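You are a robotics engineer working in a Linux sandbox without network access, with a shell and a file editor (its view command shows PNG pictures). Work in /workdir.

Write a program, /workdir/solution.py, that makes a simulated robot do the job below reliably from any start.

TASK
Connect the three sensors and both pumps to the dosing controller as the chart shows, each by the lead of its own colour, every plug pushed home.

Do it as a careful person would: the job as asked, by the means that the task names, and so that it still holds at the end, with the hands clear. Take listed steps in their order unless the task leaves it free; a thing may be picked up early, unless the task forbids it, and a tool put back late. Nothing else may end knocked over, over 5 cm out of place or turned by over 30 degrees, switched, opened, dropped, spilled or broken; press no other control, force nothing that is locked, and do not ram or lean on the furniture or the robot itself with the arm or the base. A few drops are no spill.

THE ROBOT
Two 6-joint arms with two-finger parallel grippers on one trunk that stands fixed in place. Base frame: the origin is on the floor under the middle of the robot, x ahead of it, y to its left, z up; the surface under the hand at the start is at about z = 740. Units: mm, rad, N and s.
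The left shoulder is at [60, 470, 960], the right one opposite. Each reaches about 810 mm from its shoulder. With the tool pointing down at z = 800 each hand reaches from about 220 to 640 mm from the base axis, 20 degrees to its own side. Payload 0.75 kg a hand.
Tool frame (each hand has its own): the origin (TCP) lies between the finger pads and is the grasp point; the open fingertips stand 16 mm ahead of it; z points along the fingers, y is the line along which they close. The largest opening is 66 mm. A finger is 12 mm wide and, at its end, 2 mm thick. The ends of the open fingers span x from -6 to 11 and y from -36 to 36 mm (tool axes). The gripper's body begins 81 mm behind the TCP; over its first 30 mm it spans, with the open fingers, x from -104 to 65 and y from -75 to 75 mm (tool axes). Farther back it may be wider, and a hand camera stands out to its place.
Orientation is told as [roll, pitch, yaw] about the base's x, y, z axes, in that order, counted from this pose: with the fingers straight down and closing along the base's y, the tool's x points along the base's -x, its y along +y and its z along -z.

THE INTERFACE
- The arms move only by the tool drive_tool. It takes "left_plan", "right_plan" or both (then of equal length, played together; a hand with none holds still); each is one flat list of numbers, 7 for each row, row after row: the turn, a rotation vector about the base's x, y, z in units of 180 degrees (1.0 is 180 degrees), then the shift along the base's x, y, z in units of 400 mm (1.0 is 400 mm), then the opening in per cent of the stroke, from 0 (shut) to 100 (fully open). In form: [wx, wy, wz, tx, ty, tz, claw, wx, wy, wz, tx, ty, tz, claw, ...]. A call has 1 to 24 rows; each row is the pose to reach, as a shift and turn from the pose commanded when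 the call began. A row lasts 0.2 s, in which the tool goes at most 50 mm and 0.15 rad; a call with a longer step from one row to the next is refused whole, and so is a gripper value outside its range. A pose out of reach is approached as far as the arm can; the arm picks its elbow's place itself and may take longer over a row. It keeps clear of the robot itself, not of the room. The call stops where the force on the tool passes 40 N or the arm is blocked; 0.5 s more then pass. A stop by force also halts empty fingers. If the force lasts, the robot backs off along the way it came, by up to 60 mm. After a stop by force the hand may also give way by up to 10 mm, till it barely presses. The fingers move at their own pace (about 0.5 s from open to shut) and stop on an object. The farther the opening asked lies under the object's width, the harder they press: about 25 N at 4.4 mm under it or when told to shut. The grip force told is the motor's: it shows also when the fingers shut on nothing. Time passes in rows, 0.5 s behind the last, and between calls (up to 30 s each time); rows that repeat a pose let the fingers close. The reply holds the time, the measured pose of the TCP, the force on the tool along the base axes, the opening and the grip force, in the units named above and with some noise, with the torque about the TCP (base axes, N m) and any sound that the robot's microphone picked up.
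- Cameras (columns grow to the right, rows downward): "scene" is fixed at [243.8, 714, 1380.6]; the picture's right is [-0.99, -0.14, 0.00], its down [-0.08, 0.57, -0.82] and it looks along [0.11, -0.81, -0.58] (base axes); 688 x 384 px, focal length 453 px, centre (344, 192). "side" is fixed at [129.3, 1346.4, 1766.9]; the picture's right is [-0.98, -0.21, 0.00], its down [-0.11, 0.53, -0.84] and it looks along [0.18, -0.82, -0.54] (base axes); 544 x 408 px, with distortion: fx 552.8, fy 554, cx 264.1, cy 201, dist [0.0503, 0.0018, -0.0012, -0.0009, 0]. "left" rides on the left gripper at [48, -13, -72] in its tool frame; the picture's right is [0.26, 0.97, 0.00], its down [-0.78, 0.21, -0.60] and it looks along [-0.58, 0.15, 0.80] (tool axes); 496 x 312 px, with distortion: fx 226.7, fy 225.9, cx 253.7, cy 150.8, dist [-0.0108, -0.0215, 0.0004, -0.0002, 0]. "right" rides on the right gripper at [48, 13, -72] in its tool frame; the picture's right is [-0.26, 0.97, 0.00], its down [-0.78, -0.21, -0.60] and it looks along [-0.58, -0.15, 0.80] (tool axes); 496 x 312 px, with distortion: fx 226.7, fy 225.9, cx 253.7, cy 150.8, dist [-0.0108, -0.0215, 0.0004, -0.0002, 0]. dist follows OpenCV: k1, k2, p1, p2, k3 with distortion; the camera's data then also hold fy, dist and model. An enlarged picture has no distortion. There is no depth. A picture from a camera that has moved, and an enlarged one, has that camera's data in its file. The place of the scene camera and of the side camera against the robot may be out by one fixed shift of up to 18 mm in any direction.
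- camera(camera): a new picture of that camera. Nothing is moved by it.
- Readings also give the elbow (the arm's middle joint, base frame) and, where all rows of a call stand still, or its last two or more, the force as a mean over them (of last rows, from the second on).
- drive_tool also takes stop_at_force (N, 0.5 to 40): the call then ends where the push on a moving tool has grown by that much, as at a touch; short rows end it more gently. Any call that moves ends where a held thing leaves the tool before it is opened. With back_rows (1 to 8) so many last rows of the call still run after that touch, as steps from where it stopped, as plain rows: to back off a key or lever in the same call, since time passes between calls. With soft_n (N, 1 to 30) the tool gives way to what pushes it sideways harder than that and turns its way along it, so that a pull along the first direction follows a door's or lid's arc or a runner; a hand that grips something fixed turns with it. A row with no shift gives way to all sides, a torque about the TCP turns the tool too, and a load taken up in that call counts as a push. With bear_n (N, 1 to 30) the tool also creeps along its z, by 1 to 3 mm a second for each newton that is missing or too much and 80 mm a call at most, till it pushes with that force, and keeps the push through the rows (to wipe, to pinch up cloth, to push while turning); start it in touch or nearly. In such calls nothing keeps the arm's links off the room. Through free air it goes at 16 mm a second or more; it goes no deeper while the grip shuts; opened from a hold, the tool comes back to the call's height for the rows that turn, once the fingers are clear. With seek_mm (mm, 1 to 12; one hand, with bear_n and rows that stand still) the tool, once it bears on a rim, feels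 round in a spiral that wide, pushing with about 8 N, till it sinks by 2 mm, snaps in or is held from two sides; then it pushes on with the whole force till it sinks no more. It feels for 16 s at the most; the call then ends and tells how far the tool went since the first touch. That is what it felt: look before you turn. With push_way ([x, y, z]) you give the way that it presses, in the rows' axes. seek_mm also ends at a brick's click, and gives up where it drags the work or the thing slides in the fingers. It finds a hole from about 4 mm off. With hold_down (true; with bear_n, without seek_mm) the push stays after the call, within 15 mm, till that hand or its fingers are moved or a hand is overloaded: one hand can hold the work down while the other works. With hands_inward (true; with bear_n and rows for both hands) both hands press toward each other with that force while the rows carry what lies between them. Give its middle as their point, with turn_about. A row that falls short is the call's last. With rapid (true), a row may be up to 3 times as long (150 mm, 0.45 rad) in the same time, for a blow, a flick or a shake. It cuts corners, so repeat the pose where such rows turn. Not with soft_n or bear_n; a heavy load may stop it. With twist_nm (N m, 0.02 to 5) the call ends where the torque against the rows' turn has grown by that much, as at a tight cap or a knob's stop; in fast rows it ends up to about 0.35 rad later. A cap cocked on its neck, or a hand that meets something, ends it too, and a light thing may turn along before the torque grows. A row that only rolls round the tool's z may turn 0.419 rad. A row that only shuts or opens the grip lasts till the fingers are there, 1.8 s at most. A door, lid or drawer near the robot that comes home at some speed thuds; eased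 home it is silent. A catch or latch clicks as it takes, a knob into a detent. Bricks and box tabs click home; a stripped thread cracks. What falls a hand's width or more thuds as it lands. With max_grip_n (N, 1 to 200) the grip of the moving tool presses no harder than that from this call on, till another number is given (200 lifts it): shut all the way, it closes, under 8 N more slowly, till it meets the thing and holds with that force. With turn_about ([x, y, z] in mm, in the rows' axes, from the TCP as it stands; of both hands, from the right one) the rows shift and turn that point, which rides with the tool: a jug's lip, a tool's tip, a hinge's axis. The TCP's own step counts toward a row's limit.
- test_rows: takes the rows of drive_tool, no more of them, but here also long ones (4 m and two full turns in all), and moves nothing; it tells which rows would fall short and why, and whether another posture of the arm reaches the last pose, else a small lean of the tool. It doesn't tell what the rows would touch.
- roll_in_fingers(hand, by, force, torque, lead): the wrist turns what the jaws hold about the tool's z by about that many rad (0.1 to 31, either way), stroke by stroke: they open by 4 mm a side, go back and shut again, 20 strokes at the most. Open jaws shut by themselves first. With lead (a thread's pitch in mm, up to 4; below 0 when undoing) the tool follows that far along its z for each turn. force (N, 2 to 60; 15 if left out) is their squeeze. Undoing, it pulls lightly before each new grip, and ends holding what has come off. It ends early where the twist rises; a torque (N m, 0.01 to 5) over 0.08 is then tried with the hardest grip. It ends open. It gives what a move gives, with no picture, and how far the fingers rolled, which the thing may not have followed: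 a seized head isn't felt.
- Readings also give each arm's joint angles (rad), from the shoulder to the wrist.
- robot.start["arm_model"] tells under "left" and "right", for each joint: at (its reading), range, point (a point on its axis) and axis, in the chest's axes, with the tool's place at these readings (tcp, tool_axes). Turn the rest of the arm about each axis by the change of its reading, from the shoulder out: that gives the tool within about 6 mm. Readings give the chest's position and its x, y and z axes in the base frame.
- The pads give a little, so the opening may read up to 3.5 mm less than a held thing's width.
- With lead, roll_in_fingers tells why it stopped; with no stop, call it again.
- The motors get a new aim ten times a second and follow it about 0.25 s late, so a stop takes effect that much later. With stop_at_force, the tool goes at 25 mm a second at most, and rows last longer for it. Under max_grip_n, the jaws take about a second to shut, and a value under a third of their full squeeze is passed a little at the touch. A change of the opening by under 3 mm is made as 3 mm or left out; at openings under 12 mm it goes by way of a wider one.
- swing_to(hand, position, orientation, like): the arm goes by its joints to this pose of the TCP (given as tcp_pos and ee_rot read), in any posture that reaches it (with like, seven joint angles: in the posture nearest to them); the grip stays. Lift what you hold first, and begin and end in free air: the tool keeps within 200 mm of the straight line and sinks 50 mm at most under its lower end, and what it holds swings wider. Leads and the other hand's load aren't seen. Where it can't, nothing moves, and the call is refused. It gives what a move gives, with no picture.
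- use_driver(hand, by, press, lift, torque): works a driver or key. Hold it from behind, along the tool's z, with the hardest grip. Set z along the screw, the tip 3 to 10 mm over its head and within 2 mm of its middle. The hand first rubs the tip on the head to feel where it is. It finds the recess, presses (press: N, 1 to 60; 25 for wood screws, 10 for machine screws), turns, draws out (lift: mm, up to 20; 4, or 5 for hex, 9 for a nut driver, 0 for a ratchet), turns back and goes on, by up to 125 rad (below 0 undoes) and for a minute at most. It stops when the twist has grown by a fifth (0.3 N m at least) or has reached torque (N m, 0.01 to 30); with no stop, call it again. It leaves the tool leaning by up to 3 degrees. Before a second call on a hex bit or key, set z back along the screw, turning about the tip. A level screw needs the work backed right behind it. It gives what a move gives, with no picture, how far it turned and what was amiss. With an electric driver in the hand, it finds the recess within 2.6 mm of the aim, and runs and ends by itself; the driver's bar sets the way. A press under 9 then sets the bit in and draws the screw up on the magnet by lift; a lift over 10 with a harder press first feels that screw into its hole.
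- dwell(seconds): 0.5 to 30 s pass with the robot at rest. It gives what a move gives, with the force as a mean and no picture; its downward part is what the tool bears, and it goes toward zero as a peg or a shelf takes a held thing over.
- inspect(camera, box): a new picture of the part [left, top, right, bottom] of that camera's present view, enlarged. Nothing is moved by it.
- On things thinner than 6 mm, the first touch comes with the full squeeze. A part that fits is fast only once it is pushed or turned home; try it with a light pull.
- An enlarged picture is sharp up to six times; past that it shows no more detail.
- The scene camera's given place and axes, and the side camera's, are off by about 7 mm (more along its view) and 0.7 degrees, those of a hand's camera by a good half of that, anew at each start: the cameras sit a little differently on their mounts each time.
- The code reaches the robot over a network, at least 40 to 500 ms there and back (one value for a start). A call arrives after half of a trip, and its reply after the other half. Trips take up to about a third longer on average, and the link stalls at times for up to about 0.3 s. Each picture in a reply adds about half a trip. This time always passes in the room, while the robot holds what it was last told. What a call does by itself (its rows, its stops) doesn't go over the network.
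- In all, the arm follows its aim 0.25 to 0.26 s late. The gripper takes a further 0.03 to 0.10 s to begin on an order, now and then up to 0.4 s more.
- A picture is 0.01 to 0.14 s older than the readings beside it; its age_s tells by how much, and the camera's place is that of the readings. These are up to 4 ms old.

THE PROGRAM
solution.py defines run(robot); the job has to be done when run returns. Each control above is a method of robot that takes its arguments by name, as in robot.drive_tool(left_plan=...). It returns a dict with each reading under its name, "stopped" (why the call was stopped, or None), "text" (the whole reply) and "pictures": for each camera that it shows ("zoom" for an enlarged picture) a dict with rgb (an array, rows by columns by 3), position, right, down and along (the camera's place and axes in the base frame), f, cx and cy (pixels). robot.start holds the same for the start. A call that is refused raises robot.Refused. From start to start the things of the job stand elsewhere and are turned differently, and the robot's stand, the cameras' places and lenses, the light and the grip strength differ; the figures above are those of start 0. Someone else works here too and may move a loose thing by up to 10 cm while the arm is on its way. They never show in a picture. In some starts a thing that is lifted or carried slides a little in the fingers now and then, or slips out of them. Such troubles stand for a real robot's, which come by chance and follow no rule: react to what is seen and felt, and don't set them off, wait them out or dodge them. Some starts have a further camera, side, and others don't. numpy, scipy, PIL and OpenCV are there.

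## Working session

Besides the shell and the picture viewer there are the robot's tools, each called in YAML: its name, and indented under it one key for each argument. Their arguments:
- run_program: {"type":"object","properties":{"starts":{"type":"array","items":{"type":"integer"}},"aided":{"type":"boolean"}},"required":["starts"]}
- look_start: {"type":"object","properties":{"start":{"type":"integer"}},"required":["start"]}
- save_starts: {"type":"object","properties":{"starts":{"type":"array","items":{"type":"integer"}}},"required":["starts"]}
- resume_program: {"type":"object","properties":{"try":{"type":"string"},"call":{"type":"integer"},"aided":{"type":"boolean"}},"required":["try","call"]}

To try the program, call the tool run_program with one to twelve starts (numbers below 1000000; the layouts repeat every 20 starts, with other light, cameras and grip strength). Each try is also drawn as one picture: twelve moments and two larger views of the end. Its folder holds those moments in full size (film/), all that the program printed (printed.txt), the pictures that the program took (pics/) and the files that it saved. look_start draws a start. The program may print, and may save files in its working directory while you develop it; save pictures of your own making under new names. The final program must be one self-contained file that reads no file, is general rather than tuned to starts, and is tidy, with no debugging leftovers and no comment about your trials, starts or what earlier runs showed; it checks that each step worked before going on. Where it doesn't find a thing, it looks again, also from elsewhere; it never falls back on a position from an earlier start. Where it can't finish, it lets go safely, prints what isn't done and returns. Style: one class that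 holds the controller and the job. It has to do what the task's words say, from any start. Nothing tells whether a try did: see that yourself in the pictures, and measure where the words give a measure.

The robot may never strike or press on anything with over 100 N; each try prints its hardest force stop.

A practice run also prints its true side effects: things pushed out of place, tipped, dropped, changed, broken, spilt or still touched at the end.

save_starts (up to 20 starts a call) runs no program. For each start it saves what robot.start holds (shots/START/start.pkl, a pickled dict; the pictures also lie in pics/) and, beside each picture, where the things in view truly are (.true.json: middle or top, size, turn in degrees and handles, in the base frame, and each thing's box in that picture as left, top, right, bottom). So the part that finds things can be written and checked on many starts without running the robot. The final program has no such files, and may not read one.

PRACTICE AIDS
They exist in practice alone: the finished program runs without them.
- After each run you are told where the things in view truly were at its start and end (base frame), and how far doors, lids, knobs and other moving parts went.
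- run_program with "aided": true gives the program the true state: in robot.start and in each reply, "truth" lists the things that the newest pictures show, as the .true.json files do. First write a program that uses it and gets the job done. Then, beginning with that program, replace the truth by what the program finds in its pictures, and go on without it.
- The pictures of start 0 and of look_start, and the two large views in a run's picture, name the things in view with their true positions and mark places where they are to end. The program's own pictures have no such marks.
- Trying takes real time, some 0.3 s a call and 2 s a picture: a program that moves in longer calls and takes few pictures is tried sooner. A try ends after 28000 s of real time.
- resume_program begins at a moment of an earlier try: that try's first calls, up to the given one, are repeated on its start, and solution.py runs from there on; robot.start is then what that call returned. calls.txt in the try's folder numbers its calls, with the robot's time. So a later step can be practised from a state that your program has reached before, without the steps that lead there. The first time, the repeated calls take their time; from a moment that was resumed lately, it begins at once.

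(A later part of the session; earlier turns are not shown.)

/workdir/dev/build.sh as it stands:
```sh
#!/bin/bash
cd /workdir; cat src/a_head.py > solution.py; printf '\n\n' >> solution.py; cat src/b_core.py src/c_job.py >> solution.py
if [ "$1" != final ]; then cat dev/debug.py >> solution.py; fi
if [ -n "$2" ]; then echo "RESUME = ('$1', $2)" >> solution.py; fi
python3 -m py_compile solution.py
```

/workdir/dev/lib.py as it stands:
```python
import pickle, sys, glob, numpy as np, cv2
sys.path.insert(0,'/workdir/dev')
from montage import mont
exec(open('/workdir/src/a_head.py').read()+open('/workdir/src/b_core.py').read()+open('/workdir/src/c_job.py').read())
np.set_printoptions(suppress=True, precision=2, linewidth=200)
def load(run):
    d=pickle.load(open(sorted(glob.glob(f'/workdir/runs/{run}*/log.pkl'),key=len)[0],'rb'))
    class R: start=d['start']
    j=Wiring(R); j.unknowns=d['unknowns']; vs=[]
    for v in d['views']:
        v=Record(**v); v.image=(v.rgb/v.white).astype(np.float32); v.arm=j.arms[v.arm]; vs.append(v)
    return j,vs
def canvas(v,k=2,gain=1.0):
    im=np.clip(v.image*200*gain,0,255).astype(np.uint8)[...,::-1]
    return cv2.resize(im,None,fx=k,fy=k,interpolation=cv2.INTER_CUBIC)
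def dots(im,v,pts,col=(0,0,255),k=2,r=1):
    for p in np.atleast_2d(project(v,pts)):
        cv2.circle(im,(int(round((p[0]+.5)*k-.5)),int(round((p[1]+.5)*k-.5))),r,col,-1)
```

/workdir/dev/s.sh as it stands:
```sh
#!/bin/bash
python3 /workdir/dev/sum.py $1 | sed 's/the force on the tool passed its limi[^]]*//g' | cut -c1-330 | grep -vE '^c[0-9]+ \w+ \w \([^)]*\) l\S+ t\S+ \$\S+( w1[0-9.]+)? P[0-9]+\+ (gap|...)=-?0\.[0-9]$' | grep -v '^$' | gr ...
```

```bash
cd /workdir && awk '/PLAN c395/,/PLAN c443/' runs/058_start7019/dbg.txt | grep -v "    move\|rings" | cut -c1-190; grep -n "HOME" runs/058_start7019/dbg.txt | tail -11 | cut -c1-150; cat dev/show.py | head -30
```

```text
PLAN c395 t547.7 bld left bl(336,180,746 h-81 q0.85 c0.0*) lean -8 tilt 22 cost 1.3
  close v92 bl(337,180,746 h-81 q0.85 c0.1*) 0 28
  jaws 0 -> 13.1 22.0
  held v94 q0.66 n31 change [2.3 0.5 2.4] [-0.5  1.8 -0.9]
 INSERT c405 bld roll 10
  held v96 q0.65 n31 change [ 0.   0.2 -0.4] [0.1 0.1 0.7]
  push from [-3.5  0.5 -0.3] aim [0.  0.3]
   press c413 f0 want [3.5 0.  0.3] tip [ 2.6  0.8 -0.1] F [-13.2, 2.2, 2.8]
   press c414 f6g want [5.6 0.3 0.1] tip [ 4.9  1.  -0.1] F [-17.4, 1.3, 4.1]
   press c415 f6g want [7.9 0.4 0.1] tip [ 7.8  0.8 -0.2] F [-16.6, 2.3, 1.5]
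   press c416 f6g want [10.8  0.3  0.1] tip [ 8.9  0.8 -0.4] F [-19.5, 1.5, 4.5]
   press c417 f13g want [10.4  0.6 -0.2] tip [10.   0.9 -0.4] F [-24.1, -0.1, 4.9]
   press c418 f13g want [11.5  0.7 -0.3] tip [10.7  0.7 -0.3] F [-27.0, 2.2, 5.3]
  !! c419 t576.8 ['heard: snap']
   press c419 f17g want [12.2  0.5 -0.2] tip [13.4  0.5 -0.2] F [-21.2, 0.2, 1.9]
   press c420 f12g want [14.4  0.4 -0.1] tip [13.9  0.5 -0.3] F [-22.9, 2.3, 3.7]
  PUSH True
  jaws 30 -> 29.1 0.1
 HOME v97 bld 0.9 q0.70 ring 15 [-0.6 -1.4 -0. ] [-3.8 -0.2  2.3]
 HOME v98 bld 1.0 q0.75 ring 20 [-0.6 -1.4  0.2] [0.6 0.3 2.7]
 AGAIN c426 bld 1.0 
  jaws 0 -> 13.8 22.6
   press c434 f12g want [14. -0.  0.] tip [13.3 -0.3 -0.2] F [-18.3, 3.1, 4.0]
   press c435 f15g want [14.3 -0.2 -0.1] tip [13.8 -0.3 -0.3] F [-20.9, 2.7, 6.8]
   press c436 f18g want [14.8 -0.2 -0.3] tip [14.  -0.5 -0.6] F [-33.1, 6.2, 5.5]
  jaws 30 -> 29.5 0.1
 HOME v100 bld 0.7 q0.71 ring 22 [-0.2 -1.5  0.1] [2.8 0.4 3.2]
  table v101 bl(281,175,745 h-86 q1.00 c0.0*)
PLAN c443 t603.6 blc left bl(281,175,745 h-86 q1.00 c0.0*) lean -8 tilt 22 cost 1.4
545: HOME v107 blc -0.3 q0.88 ring 21 [ 0.2 -0.  -0.1] [3.1 0.4 0.5]
549: HOME v108 bld 1.0 q0.80 ring 24 [-0.6 -1.3  0.1] [2.1 0.4 2.9]
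552: HOME v109 yed 0.2 q0.91 ring 27 [-0.1 -0.2 -0.1] [-1.3  0.4  0.4]
555: HOME v110 grd 0.6 q0.92 ring 24 [-0.3  0.8 -0. ] [ 0.5  0.7 -1.3]
558: HOME v111 blc -0.1 q0.79 ring 28 [ 0.1 -0.1 -0.1] [1.1 0.2 0.1]
561: HOME v112 yec 0.5 q0.79 ring 28 [-0.4 -0.1 -0.1] [4.9 0.2 1.1]
564: HOME v113 grc 0.6 q0.82 ring 25 [-0.3  0.9  0. ] [ 1.1  0.9 -1.7]
567: HOME v114 puc 0.2 q0.96 ring 22 [-0.1  0.4  0.1] [-0.1  0.1 -1. ]
571: HOME v115 rec -0.7 q0.87 ring 15 [ 0.3 -0.   0.1] [-0.2  0.2  0.2]
574: HOME v116 pud -0.4 q0.80 ring 22 [ 0.5 -0.  -0.2] [-4.2  0.3 -0.3]
577: HOME v117 red -0.6 q0.72 ring 22 [ 0.7  0.1 -0.3] [ 0.6  0.5 -0.1]
exec(open('/workdir/dev/lib.py').read())
ims=[]
for a in sys.argv[1:]:
    if 'start' in a: run=a; j,vs=load(run+'/' if 0 else run); continue
    if a[0]=='c':
        lo,_,hi=a[1:].partition('-'); sel=[v for v in vs if int(lo)<=v.call<=int(hi or lo)]
    else: sel=[vs[int(a)]]
    for v in sel:
        im=canvas(v,1,1.15)
        if hasattr(v,'plug'): dots(im,v,plug_outline(v,v.plug,40)[0],(0,255,255),1,1)
        cv2.putText(im,f'{run[4:]} v{v.n} c{v.call} {v.kind}',(5,15),0,0.5,(0,0,255)); ims.append(im)
out=mont(ims,3 if len(ims)<10 else 4)
if out.shape[1]>1600: out=cv2.resize(out,None,fx=.8,fy=.8,interpolation=cv2.INTER_AREA)
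cv2.imwrite('/workdir/dev/m.png',out)
```

```bash
cd /workdir && python3 dev/show.py 058_start7019 97 100 108 110 112 113
```

```text
(no output)
```

View /workdir/dev/m.png

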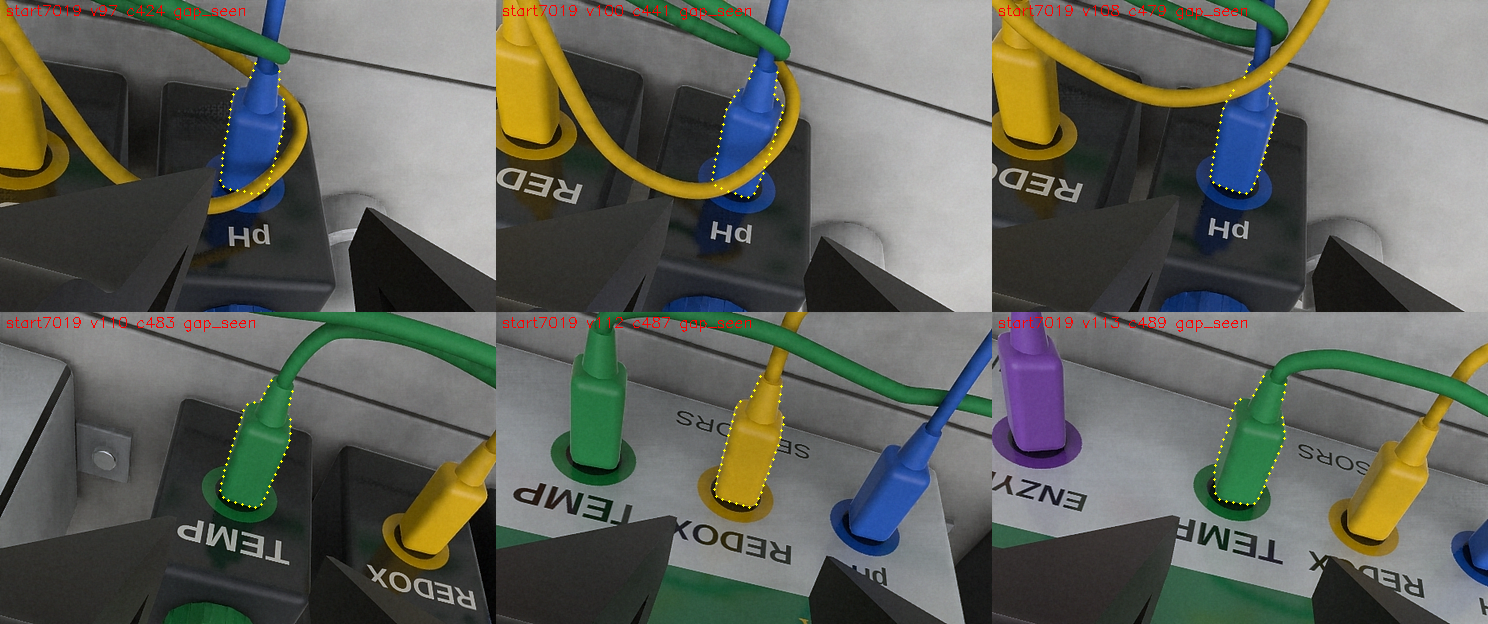

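View /workdir/runs/058_start7019/film.png

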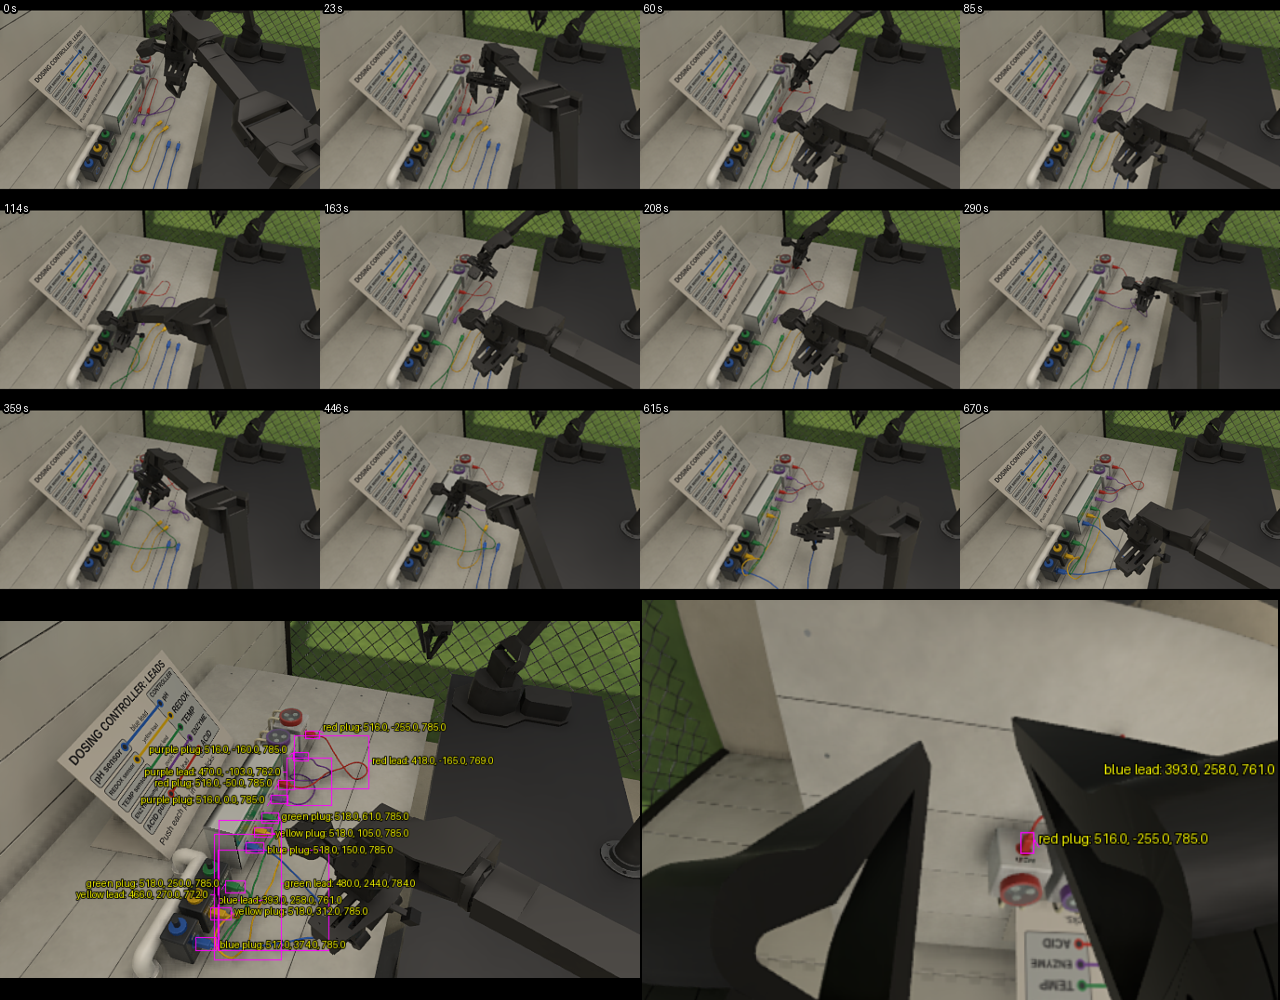

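```bash
cd /workdir && dev/build.sh dev
```

```text
(no output)
```

run_program:
  starts: [7037,7039,7002,7006,7013,7000,7005,7007,7011,7014,7057,7059]

```text
start 7037: the program ran to its end; ended at 628 s after 398 calls; force stops 0; side effects: none; picture: runs/059_start7037/film.png
truly, at the start (base frame, mm): blue lead middle [236.0, 158.0, 743.0]; blue plug middle [204.0, 23.0, 747.0], turned -122.0 degrees; blue plug middle [244.0, 19.0, 747.0], turned -93.0 degrees; yellow lead middle [401.0, 144.0, 744.0]; yellow plug middle [295.0, 49.0, 747.0], turned 99.0 degrees; yellow plug middle [329.0, 29.0, 747.0], turned -166.0 degrees; green lead middle [423.0, 183.0, 744.0]; green plug middle [400.0, 44.0, 747.0], turned -87.0 degrees; green plug middle [442.0, 45.0, 747.0], turned 123.0 degrees; purple lead middle [359.0, -301.0, 743.0]; purple plug middle [296.0, -179.0, 747.0], turned -14.0 degrees; purple plug middle [334.0, -166.0, 747.0], turned -5.0 degrees; red lead middle [460.0, -173.0, 780.0]; red plug middle [393.0, -74.0, 747.0], turned 17.0 degrees; red plug middle [426.0, -52.0, 747.0], turned 63.0 degrees
truly, at the end (base frame, mm): blue lead middle [344.0, 213.0, 762.0]; blue plug middle [468.0, 100.0, 785.0], turned -71.0 degrees; blue plug middle [468.0, 325.0, 785.0], turned -89.0 degrees; yellow lead middle [433.0, 180.0, 768.0]; yellow plug middle [468.0, 55.0, 785.0], turned 90.0 degrees; yellow plug middle [468.0, 262.0, 785.0], turned 119.0 degrees; green lead middle [438.0, 154.0, 772.0]; green plug middle [468.0, 10.0, 785.0], turned 90.0 degrees; green plug middle [468.0, 199.0, 785.0], turned -90.0 degrees; purple lead middle [337.0, -133.0, 762.0]; purple plug middle [466.0, -50.0, 785.0], turned -132.0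 degrees; purple plug middle [466.0, -210.0, 785.0], turned -143.0 degrees; red lead middle [392.0, -237.0, 765.0]; red plug middle [466.0, -101.0, 785.0], turned -90.0 degrees; red plug middle [465.0, -305.0, 786.0], turned -158.0 degrees
all ten plugs are home

start 7039: the program ran to its end; ended at 790 s after 462 calls; force stops 0; side effects: none; picture: runs/059_start7039/film.png
truly, at the start (base frame, mm): blue lead middle [304.0, 308.0, 743.0]; blue plug middle [282.0, 170.0, 747.0], turned -117.0 degrees; blue plug middle [322.0, 169.0, 747.0], turned -88.0 degrees; yellow lead middle [405.0, 217.0, 743.0]; yellow plug middle [355.0, 96.0, 747.0], turned -82.0 degrees; yellow plug middle [389.0, 76.0, 747.0], turned 74.0 degrees; green lead middle [458.0, 312.0, 743.0]; green plug middle [438.0, 173.0, 747.0], turned -102.0 degrees; green plug middle [478.0, 174.0, 747.0], turned -83.0 degrees; purple lead middle [416.0, -8.0, 743.0]; purple plug middle [459.0, 96.0, 747.0], turned 25.0 degrees; purple plug middle [499.0, 98.0, 747.0], turned 17.0 degrees; red lead middle [497.0, -107.0, 743.0]; red plug middle [460.0, 25.0, 747.0], turned 168.0 degrees; red plug middle [500.0, 30.0, 747.0], turned -134.0 degrees
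truly, at the end (base frame, mm): blue lead middle [394.0, 263.0, 762.0]; blue plug middle [518.0, 150.0, 785.0], turned -23.0 degrees; blue plug middle [518.0, 375.0, 785.0], turned -91.0 degrees; yellow lead middle [400.0, 206.0, 765.0]; yellow plug middle [518.0, 105.0, 785.0], turned -69.0 degrees; yellow plug middle [518.0, 312.0, 785.0], turned -101.0 degrees; green lead middle [394.0, 156.0, 759.0]; green plug middle [518.0, 60.0, 785.0], turned 97.0 degrees; green plug middle [518.0, 249.0, 785.0], turned 93.0 degrees; purple lead middle [426.0, -114.0, 759.0]; purple plug middle [516.0, 0.0, 785.0], turned -91.0 degrees; purple plug middle [516.0, -160.0, 785.0], turned -146.0 degrees; red lead middle [470.0, -170.0, 763.0]; red plug middle [516.0, -50.0, 785.0], turned 91.0 degrees; red plug middle [516.0, -255.0, 785.0], turned 88.0 degrees
all ten plugs are home

start 7002: the program ran to its end; ended at 607 s after 391 calls; force stops 0; side effects: none; picture: runs/059_start7002/film.png
truly, at the start (base frame, mm): blue lead middle [314.0, 190.0, 743.0]; blue plug middle [257.0, 62.0, 747.0], turned -131.0 degrees; blue plug middle [296.0, 53.0, 747.0], turned 142.0 degrees; yellow lead middle [397.0, 246.0, 743.0]; yellow plug middle [357.0, 116.0, 747.0], turned -92.0 degrees; yellow plug middle [393.0, 104.0, 747.0], turned 88.0 degrees; green lead middle [434.0, 147.0, 743.0]; green plug middle [420.0, 6.0, 747.0], turned -141.0 degrees; green plug middle [459.0, 16.0, 747.0], turned -115.0 degrees; purple lead middle [392.0, -184.0, 743.0]; purple plug middle [302.0, -80.0, 747.0], turned 0.0 degrees; purple plug middle [335.0, -59.0, 747.0], turned 9.0 degrees; red lead middle [506.0, -173.0, 780.0]; red plug middle [444.0,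 -68.0, 747.0], turned 20.0 degrees; red plug middle [481.0, -51.0, 747.0], turned 23.0 degrees
truly, at the end (base frame, mm): blue lead middle [400.0, 214.0, 758.0]; blue plug middle [518.0, 100.0, 785.0], turned -44.0 degrees; blue plug middle [518.0, 325.0, 785.0], turned 8.0 degrees; yellow lead middle [395.0, 170.0, 758.0]; yellow plug middle [518.0, 55.0, 785.0], turned 88.0 degrees; yellow plug middle [518.0, 262.0, 785.0], turned -115.0 degrees; green lead middle [416.0, 149.0, 762.0]; green plug middle [518.0, 10.0, 785.0], turned 90.0 degrees; green plug middle [518.0, 199.0, 785.0], turned 91.0 degrees; purple lead middle [390.0, -129.0, 765.0]; purple plug middle [516.0, -50.0, 785.0], turned 99.0 degrees; purple plug middle [516.0, -210.0, 785.0], turned -145.0 degrees; red lead middle [448.0, -241.0, 767.0]; red plug middle [516.0, -100.0, 785.0], turned -90.0 degrees; red plug middle [516.0, -304.0, 786.0], turned -128.0 degrees
all ten plugs are home

start 7006: the program ran to its end; ended at 603 s after 424 calls; force stops 0; side effects: none; picture: runs/059_start7006/film.png
truly, at the start (base frame, mm): blue lead middle [441.0, 344.0, 743.0]; blue plug middle [412.0, 207.0, 747.0], turned -120.0 degrees; blue plug middle [452.0, 205.0, 747.0], turned -82.0 degrees; yellow lead middle [289.0, 237.0, 743.0]; yellow plug middle [318.0, 101.0, 747.0], turned -55.0 degrees; yellow plug middle [356.0, 115.0, 747.0], turned -41.0 degrees; green lead middle [469.0, 187.0, 743.0]; green plug middle [450.0, 56.0, 747.0], turned -117.0 degrees; green plug middle [489.0, 46.0, 747.0], turned 23.0 degrees; purple lead middle [268.0, -187.0, 743.0]; purple plug middle [335.0, -69.0, 747.0], turned -123.0 degrees; purple plug middle [367.0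, -91.0, 747.0], turned 52.0 degrees; red lead middle [313.0, -100.0, 744.0]; red plug middle [362.0, 25.0, 747.0], turned -86.0 degrees; red plug middle [401.0, 10.0, 747.0], turned 61.0 degrees
truly, at the end (base frame, mm): blue lead middle [406.0, 245.0, 764.0]; blue plug middle [518.0, 150.0, 785.0], turned 96.0 degrees; blue plug middle [518.0, 375.0, 785.0], turned 103.0 degrees; yellow lead middle [391.0, 212.0, 765.0]; yellow plug middle [518.0, 105.0, 785.0], turned -125.0 degrees; yellow plug middle [518.0, 312.0, 785.0], turned 16.0 degrees; green lead middle [395.0, 184.0, 761.0]; green plug middle [518.0, 60.0, 785.0], turned 92.0 degrees; green plug middle [518.0, 249.0, 785.0], turned -89.0 degrees; purple lead middle [387.0, -84.0, 763.0]; purple plug middle [516.0, 0.0, 785.0], turned 93.0 degrees; purple plug middle [515.0, -160.0, 786.0], turned -173.0 degrees; red lead middle [391.0, -152.0, 762.0]; red plug middle [515.0, -50.0, 785.0], turned 93.0 degrees; red plug middle [516.0, -255.0, 785.0], turned -2.0 degrees
all ten plugs are home

start 7013: the program ran to its end; ended at 556 s after 419 calls; force stops 0; side effects: none; picture: runs/059_start7013/film.png
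truly, at the start (base frame, mm): blue lead middle [217.0, 21.0, 744.0]; blue plug middle [185.0, -118.0, 747.0], turned 48.0 degrees; blue plug middle [225.0, -114.0, 747.0], turned -49.0 degrees; yellow lead middle [249.0, 47.0, 743.0]; yellow plug middle [302.0, -79.0, 747.0], turned -56.0 degrees; yellow plug middle [338.0, -63.0, 747.0], turned 90.0 degrees; green lead middle [442.0, 146.0, 743.0]; green plug middle [390.0, 23.0, 747.0], turned -128.0 degrees; green plug middle [426.0, 5.0, 747.0], turned 83.0 degrees; purple lead middle [355.0, -374.0, 744.0]; purple plug middle [292.0, -253.0, 747.0], turned -69.0 degrees; purple plug middle [328.0, -238.0, 747.0], turned 154.0 degrees; red lead middle [363.0, -259.0, 744.0]; red plug middle [398.0, -125.0, 747.0], turned -4.0 degrees; red plug middle [435.0, -142.0, 747.0], turned -108.0 degrees
truly, at the end (base frame, mm): blue lead middle [357.0, 102.0, 764.0]; blue plug middle [468.0, 0.0, 785.0], turned 90.0 degrees; blue plug middle [468.0, 225.0, 785.0], turned 93.0 degrees; yellow lead middle [396.0, 93.0, 773.0]; yellow plug middle [468.0, -45.0, 785.0], turned 130.0 degrees; yellow plug middle [468.0, 162.0, 785.0], turned -136.0 degrees; green lead middle [342.0, 23.0, 764.0]; green plug middle [468.0, -90.0, 785.0], turned 90.0 degrees; green plug middle [468.0, 99.0, 785.0], turned -96.0 degrees; purple lead middle [338.0, -235.0, 759.0]; purple plug middle [466.0, -150.0, 785.0], turned -48.0 degrees; purple plug middle [466.0, -310.0, 785.0], turned -88.0 degrees; red lead middle [344.0, -313.0, 759.0]; red plug middle [466.0, -200.0, 785.0], turned -50.0 degrees; red plug middle [466.0, -405.0, 785.0], turned -84.0 degrees
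all ten plugs are home

start 7000: the program ran to its end; ended at 695 s after 437 calls; force stops 1, the hardest at 40 N; side effects: none; picture: runs/059_start7000/film.png
truly, at the start (base frame, mm): blue lead middle [322.0, 122.0, 744.0]; blue plug middle [255.0, -3.0, 747.0], turned 136.0 degrees; blue plug middle [294.0, -11.0, 747.0], turned -164.0 degrees; yellow lead middle [344.0, 140.0, 745.0]; yellow plug middle [347.0, 0.0, 747.0], turned -61.0 degrees; yellow plug middle [385.0, 7.0, 747.0], turned -67.0 degrees; green lead middle [400.0, 178.0, 745.0]; green plug middle [438.0, 44.0, 747.0], turned 14.0 degrees; green plug middle [477.0, 61.0, 747.0], turned 26.0 degrees; purple lead middle [377.0, -227.0, 743.0]; purple plug middle [314.0, -103.0, 747.0], turned 117.0 degrees; purple plug middle [353.0, -94.0, 747.0], turned -50.0 degrees; red lead middle [438.0, -288.0, 744.0]; red plug middle [439.0, -151.0, 747.0], turned -129.0 degrees; red plug middle [478.0, -157.0, 747.0], turned 177.0 degrees
truly, at the end (base frame, mm): blue lead middle [422.0, 187.0, 777.0]; blue plug middle [518.0, 100.0, 785.0], turned -52.0 degrees; blue plug middle [518.0, 325.0, 785.0], turned -89.0 degrees; yellow lead middle [419.0, 165.0, 776.0]; yellow plug middle [518.0, 55.0, 785.0], turned 90.0 degrees; yellow plug middle [518.0, 262.0, 785.0], turned 85.0 degrees; green lead middle [416.0, 150.0, 767.0]; green plug middle [518.0, 10.0, 785.0], turned 90.0 degrees; green plug middle [518.0, 199.0, 785.0], turned 111.0 degrees; purple lead middle [389.0, -133.0, 760.0]; purple plug middle [516.0, -50.0, 785.0], turned 96.0 degrees; purple plug middle [516.0, -210.0, 785.0], turned -116.0 degrees; red lead middle [397.0, -208.0, 758.0]; red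 plug middle [516.0, -100.0, 785.0], turned -115.0 degrees; red plug middle [516.0, -305.0, 785.0], turned 39.0 degrees
all ten plugs are home

start 7005: the program ran to its end; ended at 534 s after 373 calls; force stops 1, the hardest at 40 N; side effects: none; picture: runs/059_start7005/film.png
truly, at the start (base frame, mm): blue lead middle [298.0, 221.0, 743.0]; blue plug middle [276.0, 85.0, 747.0], turned -170.0 degrees; blue plug middle [316.0, 81.0, 747.0], turned 101.0 degrees; yellow lead middle [380.0, 314.0, 743.0]; yellow plug middle [332.0, 184.0, 747.0], turned -88.0 degrees; yellow plug middle [371.0, 175.0, 747.0], turned -73.0 degrees; green lead middle [460.0, 185.0, 743.0]; green plug middle [419.0, 56.0, 747.0], turned -134.0 degrees; green plug middle [457.0, 43.0, 747.0], turned 87.0 degrees; purple lead middle [385.0, -249.0, 743.0]; purple plug middle [339.0, -119.0, 747.0], turned -21.0 degrees; purple plug middle [379.0, -112.0, 747.0], turned 5.0 degrees; red lead middle [406.0, -141.0, 743.0]; red plug middle [367.0, -8.0, 747.0], turned 120.0 degrees; red plug middle [405.0, -21.0, 747.0], turned 20.0 degrees
truly, at the end (base frame, mm): blue lead middle [393.0, 260.0, 763.0]; blue plug middle [518.0, 150.0, 785.0], turned 53.0 degrees; blue plug middle [518.0, 375.0, 785.0], turned -89.0 degrees; yellow lead middle [392.0, 206.0, 763.0]; yellow plug middle [518.0, 105.0, 785.0], turned -42.0 degrees; yellow plug middle [518.0, 312.0, 785.0], turned 126.0 degrees; green lead middle [446.0, 213.0, 772.0]; green plug middle [518.0, 60.0, 785.0], turned 90.0 degrees; green plug middle [518.0, 249.0, 785.0], turned 97.0 degrees; purple lead middle [387.0, -83.0, 762.0]; purple plug middle [516.0, 0.0, 785.0], turned 92.0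 degrees; purple plug middle [516.0, -160.0, 785.0], turned -155.0 degrees; red lead middle [451.0, -190.0, 764.0]; red plug middle [516.0, -50.0, 785.0], turned 92.0 degrees; red plug middle [516.0, -255.0, 785.0], turned -148.0 degrees
all ten plugs are home

start 7007: the program ran to its end; ended at 559 s after 399 calls; force stops 0; side effects: none; picture: runs/059_start7007/film.png
truly, at the start (base frame, mm): blue lead middle [292.0, 282.0, 743.0]; blue plug middle [254.0, 148.0, 747.0], turned -172.0 degrees; blue plug middle [294.0, 142.0, 747.0], turned 95.0 degrees; yellow lead middle [285.0, 147.0, 747.0]; yellow plug middle [292.0, 9.0, 747.0], turned 123.0 degrees; yellow plug middle [331.0, 17.0, 747.0], turned 96.0 degrees; green lead middle [418.0, 181.0, 743.0]; green plug middle [416.0, 41.0, 747.0], turned -95.0 degrees; green plug middle [456.0, 46.0, 747.0], turned -76.0 degrees; purple lead middle [274.0, -261.0, 743.0]; purple plug middle [316.0, -130.0, 747.0], turned -58.0 degrees; purple plug middle [352.0, -148.0, 747.0], turned -50.0 degrees; red lead middle [367.0, -245.0, 743.0]; red plug middle [420.0, -118.0, 747.0], turned -124.0 degrees; red plug middle [455.0, -139.0, 747.0], turned -131.0 degrees
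truly, at the end (base frame, mm): blue lead middle [408.0, 212.0, 765.0]; blue plug middle [518.0, 325.0, 785.0], turned -51.0 degrees; blue plug middle [518.0, 100.0, 785.0], turned 90.0 degrees; yellow lead middle [391.0, 160.0, 763.0]; yellow plug middle [518.0, 55.0, 785.0], turned 90.0 degrees; yellow plug middle [518.0, 262.0, 785.0], turned -71.0 degrees; green lead middle [390.0, 108.0, 760.0]; green plug middle [518.0, 10.0, 785.0], turned 90.0 degrees; green plug middle [518.0, 199.0, 785.0], turned 97.0 degrees; purple lead middle [387.0, -128.0, 762.0]; purple plug middle [516.0, -50.0, 785.0], turned 96.0 degrees; purple plug middle [516.0, -210.0, 784.0], turned 33.0 degrees; red lead middle [391.0, -205.0, 760.0]; red plug middle [515.0, -101.0, 785.0], turned -33.0 degrees; red plug middle [516.0, -305.0, 785.0], turned 96.0 degrees
all ten plugs are home

start 7011: the program ran to its end; ended at 625 s after 411 calls; force stops 1, the hardest at 40 N; side effects: none; picture: runs/059_start7011/film.png
truly, at the start (base frame, mm): blue lead middle [277.0, 37.0, 743.0]; blue plug middle [247.0, -99.0, 747.0], turned -121.0 degrees; blue plug middle [287.0, -102.0, 747.0], turned -92.0 degrees; yellow lead middle [400.0, 38.0, 744.0]; yellow plug middle [337.0, -83.0, 747.0], turned 82.0 degrees; yellow plug middle [375.0, -96.0, 747.0], turned 44.0 degrees; green lead middle [377.0, 130.0, 743.0]; green plug middle [366.0, -9.0, 747.0], turned 95.0 degrees; green plug middle [406.0, -7.0, 747.0], turned -85.0 degrees; purple lead middle [290.0, -321.0, 743.0]; purple plug middle [249.0, -190.0, 747.0], turned -23.0 degrees; purple plug middle [288.0, -183.0, 747.0], turned -15.0 degrees; red lead middle [429.0, -363.0, 743.0]; red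 plug middle [400.0, -234.0, 747.0], turned 114.0 degrees; red plug middle [439.0, -224.0, 747.0], turned 92.0 degrees
truly, at the end (base frame, mm): blue lead middle [358.0, 106.0, 765.0]; blue plug middle [468.0, 0.0, 785.0], turned 90.0 degrees; blue plug middle [468.0, 225.0, 785.0], turned 69.0 degrees; yellow lead middle [386.0, 76.0, 773.0]; yellow plug middle [468.0, -45.0, 785.0], turned 90.0 degrees; yellow plug middle [468.0, 162.0, 785.0], turned 60.0 degrees; green lead middle [359.0, 39.0, 774.0]; green plug middle [468.0, -90.0, 785.0], turned 90.0 degrees; green plug middle [468.0, 99.0, 785.0], turned -114.0 degrees; purple lead middle [337.0, -231.0, 763.0]; purple plug middle [466.0, -150.0, 786.0], turned -164.0 degrees; purple plug middle [465.0, -310.0, 786.0], turned -175.0 degrees; red lead middle [420.0, -300.0, 758.0]; red plug middle [466.0, -200.0, 785.0], turned 74.0 degrees; red plug middle [465.0, -405.0, 786.0], turned -102.0 degrees
all ten plugs are home

start 7014: the program ran to its end; ended at 681 s after 391 calls; force stops 0; side effects: none; picture: runs/059_start7014/film.png
truly, at the start (base frame, mm): blue lead middle [287.0, 157.0, 744.0]; blue plug middle [206.0, 39.0, 747.0], turned -39.0 degrees; blue plug middle [243.0, 27.0, 747.0], turned -118.0 degrees; yellow lead middle [293.0, 141.0, 744.0]; yellow plug middle [290.0, 2.0, 747.0], turned 86.0 degrees; yellow plug middle [330.0, 7.0, 747.0], turned -63.0 degrees; green lead middle [389.0, 97.0, 743.0]; green plug middle [381.0, -42.0, 747.0], turned -97.0 degrees; green plug middle [421.0, -39.0, 747.0], turned -79.0 degrees; purple lead middle [359.0, -263.0, 743.0]; purple plug middle [265.0, -164.0, 747.0], turned 146.0 degrees; purple plug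 middle [297.0, -140.0, 747.0], turned 75.0 degrees; red lead middle [323.0, -308.0, 744.0]; red plug middle [349.0, -175.0, 747.0], turned -109.0 degrees; red plug middle [387.0, -185.0, 747.0], turned -113.0 degrees
truly, at the end (base frame, mm): blue lead middle [388.0, 170.0, 770.0]; blue plug middle [468.0, 50.0, 785.0], turned 86.0 degrees; blue plug middle [468.0, 275.0, 785.0], turned -89.0 degrees; yellow lead middle [391.0, 130.0, 777.0]; yellow plug middle [468.0, 5.0, 785.0], turned 90.0 degrees; yellow plug middle [468.0, 212.0, 785.0], turned 80.0 degrees; green lead middle [390.0, 108.0, 774.0]; green plug middle [468.0, -40.0, 785.0], turned 90.0 degrees; green plug middle [468.0, 149.0, 785.0], turned -101.0 degrees; purple lead middle [339.0, -182.0, 762.0]; purple plug middle [466.0, -100.0, 785.0], turned -89.0 degrees; purple plug middle [466.0, -260.0, 785.0], turned -126.0 degrees; red lead middle [342.0, -258.0, 761.0]; red plug middle [466.0, -150.0, 785.0], turned -110.0 degrees; red plug middle [466.0, -355.0, 785.0], turned -95.0 degrees
all ten plugs are home

start 7057: the program ran to its end; ended at 892 s after 552 calls; force stops 0; side effects: none; picture: runs/059_start7057/film.png
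truly, at the start (base frame, mm): blue lead middle [236.0, 158.0, 743.0]; blue plug middle [204.0, 23.0, 747.0], turned -122.0 degrees; blue plug middle [244.0, 19.0, 747.0], turned -93.0 degrees; yellow lead middle [401.0, 144.0, 744.0]; yellow plug middle [295.0, 49.0, 747.0], turned 99.0 degrees; yellow plug middle [329.0, 29.0, 747.0], turned -166.0 degrees; green lead middle [423.0, 183.0, 744.0]; green plug middle [400.0, 44.0, 747.0], turned -87.0 degrees; green plug middle [442.0, 45.0, 747.0], turned 123.0 degrees; purple lead middle [359.0, -301.0, 743.0]; purple plug middle [296.0, -179.0, 747.0], turned -14.0 degrees; purple plug middle [334.0, -166.0, 747.0], turned -5.0 degrees; red lead middle [460.0, -173.0, 780.0]; red plug middle [393.0, -74.0, 747.0], turned 17.0 degrees; red plug middle [426.0, -52.0, 747.0], turned 63.0 degrees
truly, at the end (base frame, mm): blue lead middle [343.0, 213.0, 762.0]; blue plug middle [468.0, 100.0, 785.0], turned -14.0 degrees; blue plug middle [468.0, 325.0, 785.0], turned -92.0 degrees; yellow lead middle [360.0, 155.0, 756.0]; yellow plug middle [468.0, 55.0, 785.0], turned -117.0 degrees; yellow plug middle [468.0, 262.0, 785.0], turned 101.0 degrees; green lead middle [358.0, 108.0, 775.0]; green plug middle [468.0, 10.0, 785.0], turned 91.0 degrees; green plug middle [468.0, 199.0, 785.0], turned -90.0 degrees; purple lead middle [337.0, -134.0, 761.0]; purple plug middle [466.0, -50.0, 785.0], turned -58.0 degrees; purple plug middle [466.0, -210.0, 785.0], turned -85.0 degrees; red lead middle [392.0, -239.0, 764.0]; red plug middle [466.0, -101.0, 785.0], turned -109.0 degrees; red plug middle [466.0, -305.0, 785.0], turned -160.0 degrees
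connect: something is in the way of the fingers
connect: something is in the way of the fingers
all ten plugs are home

start 7059: the program ran to its end; ended at 571 s after 422 calls; force stops 1, the hardest at 40 N; side effects: none; picture: runs/059_start7059/film.png
truly, at the start (base frame, mm): blue lead middle [303.0, 308.0, 743.0]; blue plug middle [282.0, 170.0, 747.0], turned -117.0 degrees; blue plug middle [322.0, 170.0, 747.0], turned -88.0 degrees; yellow lead middle [405.0, 217.0, 743.0]; yellow plug middle [355.0, 96.0, 747.0], turned -82.0 degrees; yellow plug middle [389.0, 76.0, 747.0], turned 74.0 degrees; green lead middle [458.0, 312.0, 743.0]; green plug middle [438.0, 174.0, 747.0], turned -102.0 degrees; green plug middle [478.0, 174.0, 747.0], turned -83.0 degrees; purple lead middle [416.0, -8.0, 743.0]; purple plug middle [459.0, 96.0, 747.0], turned 25.0 degrees; purple plug middle [499.0, 98.0, 747.0], turned 17.0 degrees; red lead middle [497.0, -107.0, 743.0]; red plug middle [460.0, 25.0, 747.0], turned 168.0 degrees; red plug middle [500.0, 31.0, 747.0], turned -134.0 degrees
truly, at the end (base frame, mm): blue lead middle [394.0, 264.0, 762.0]; blue plug middle [518.0, 150.0, 785.0], turned 50.0 degrees; blue plug middle [518.0, 375.0, 785.0], turned -90.0 degrees; yellow lead middle [403.0, 217.0, 766.0]; yellow plug middle [518.0, 105.0, 785.0], turned 42.0 degrees; yellow plug middle [518.0, 312.0, 785.0], turned 32.0 degrees; green lead middle [390.0, 157.0, 760.0]; green plug middle [518.0, 60.0, 785.0], turned 90.0 degrees; green plug middle [518.0, 249.0, 785.0], turned -95.0 degrees; purple lead middle [419.0, -90.0, 760.0]; purple plug middle [515.0, 1.0, 785.0], turned -91.0 degrees; purple plug middle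 [516.0, -160.0, 785.0], turned -161.0 degrees; red lead middle [445.0, -172.0, 764.0]; red plug middle [516.0, -50.0, 785.0], turned 93.0 degrees; red plug middle [515.0, -254.0, 786.0], turned -161.0 degrees
all ten plugs are home
```

```bash
cd /workdir && dev/s.sh 059 | cut -c1-260
```

```text
===== 059_start7000
c66 rec r (432,-170 h84 c0.0) l0 t22 $0.9 P9+ gap=1.3 gap=1.5 [AGAIN c101 rec 1.5] gap=1.2 [AGAIN c117 rec 1.2 ANEW] [! c125 t195.7 ['heard: pop']] [SHED c125] P11+
c183 grc l (434,48 h-70 c0.0) l0 t27 $2.1 [!40N] P6+ gap=-0.0
CHECK c416 t662.1 bld=0.1 yed=0.3 grd=-0.1 blc=-0.4 yec=0.1 grc=-0.2 puc=-1.0 rec=-0.6 pud=-0.3 red=-0.4
END plugged 10 setbacks {} calls 438 t 694.8 wall 759 cpu 42
===== 059_start7002
END plugged 10 setbacks {} calls 392 t 606.8 wall 686 cpu 44
===== 059_start7005
c284 puc r (342,-116 h100 c0.0) l0 t27 $2.5 [!40N] P8+ gap=0.2
END plugged 10 setbacks {} calls 374 t 533.9 wall 603 cpu 43
===== 059_start7006
c242 pud r (370,-89 h52 c0.7) l0 t17 $0.3 [CAUGHT v59] [TUG c252 pu(373,-86,747 h50 q0.64 c0.7)] [tug right [ 297.5 -177.9  755. ] to [ 327.5 -267.9  755. ] length 120]
END plugged 10 setbacks {} calls 425 t 603.3 wall 722 cpu 49
===== 059_start7007
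c66 rec r (416,-128 h59 c0.0) l0 t22 $1.3 P8+ gap=-1.1
c330 blc l (310,133 h-88 c0.6C) l0 t22 $0.6 [TUG c332 bl(311,133,745 h-87 q0.53 c0.2C*)] [tug left [313.1 220.4 755. ] to [253.1 280.4 755. ] length 88]
END plugged 10 setbacks {} calls 400 t 559.1 wall 657 cpu 45
===== 059_start7011
c180 grc l (365,-6 h-86 c0.0) l0 t27 $3.9 [!40N] P12+ gap=0.2
END plugged 10 setbacks {} calls 412 t 625.1 wall 735 cpu 45
===== 059_start7013
c229 yec r (296,-78 h-59 c0.0) l0 t22 $0.9 P4- [SHED c252] P8+ gap=0.2
c348 blc N (182,-114 h-109 c0.0) None [TUG c348 bl(182,-114,746 h-109 q1.00 c0.0*)] [tug left [224.3 -19.3 756.4] to [314.3  10.7 756.4] length 104]
END plugged 10 setbacks {'blue': 0.5} calls 420 t 556.1 wall 684 cpu 53
===== 059_start7014
c242 bld l (248,30 h-127 c0.0) l0 t22 $0.8 P8+ gap=0.7 gap=0.1
END plugged 10 setbacks {} calls 392 t 680.7 wall 794 cpu 44
===== 059_start7037
c160 grd l (448,44 h-102 c0.0) l24 t-12 $17.2 w15.4 [LAY c171 grd]
c273 grd l (329,193 h-148 c0.0) l0 t22 $0.8 w17.9 P7+ gap=0.7 gap=-0.1
END plugged 10 setbacks {} calls 399 t 627.8 wall 730 cpu 48
===== 059_start7039
c234 pud N (501,96 h93 c0.0) None [TUG c234 pu(501,96,746 h93 q1.00 c0.0*)] [tug left [402.5  -0.9 757.4] to [282.5  -0.9 757.4] length 152]
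CHECK c393 t679.5 bld=0.1 yed=0.0 grd=0.2 blc=-0.1 yec=-0.1 grc=1.0 [AGAIN c405 grc 1.0] grc=0.3 puc=0.8 [AGAIN c421 puc 0.8] puc=-0.0 rec=-0.9 pud=-0.5 red=-0.5
END plugged 10 setbacks {'purple': 0.5} calls 463 t 789.8 wall 808 cpu 52
===== 059_start7057
c128 grd l (445,44 h-102 c0.0) l24 t-12 $17.6 w15.6 [LAY c139 grd]
c356 grd l (416,219 h-16 c0.2C) l0 t17 $0.8 [XX c364 t602.0 pick: something is in the way of the fingers]
c368 grd l (415,217 h-20 c0.5C) l8 t27 $1.4 [XX c377 t622.1 pick: something is in the way of the fingers]
c381 grd l (416,216 h-20 c0.7C) l0 t17 $2.8 [TUG c381 gr(416,216,749 h-20 q0.82 c0.7C*)] [tug left [395.1 188.6 757.4] to [275.1 128.6 757.4] length 88] [! c392 t647.7 ['heard: pop']]
CHECK c434 t711.6 bld=0.0 yed=0.6 grd=-0.1 blc=inf yec=0.1 grc=-0.2 puc=-0.1 rec=0.1 pud=-0.3 red=-0.3
CHECK c496 t810.1 bld=0.1 yed=0.7 [AGAIN c500 yed 0.7] yed=0.0 grd=-0.0 blc=-0.3 yec=0.2 grc=-0.2 puc=0.1 rec=0.2 pud=-0.2 red=-0.6
END plugged 10 setbacks {'green': 2.5} calls 553 t 891.6 wall 936 cpu 61
===== 059_start7059
c128 puc l (461,97 h93 c0.0) l-16 t22 $7.7 [!40N] P8+ gap=-0.0
c228 pud N (504,99 h94 c0.0) None [TUG c228 pu(504,99,747 h94 q1.00 c0.0*)] [tug left [442.1  38.2 756.4] to [322.1  68.2 756.4] length 104]
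c317 pud r (416,97 h56 c0.2C) l0 t32 $1.7 [TUG c319 pu(414,96,747 h57 q0.84 c0.1C*)] [tug left [387.   68.8 755. ] to [327.    8.8 755. ] length 40]
END plugged 10 setbacks {'purple': 0.5} calls 423 t 570.6 wall 662 cpu 47
```

```bash
cd /workdir && python3 dev/show.py 059_start7057 c354-400
```

```text
(no output)
```

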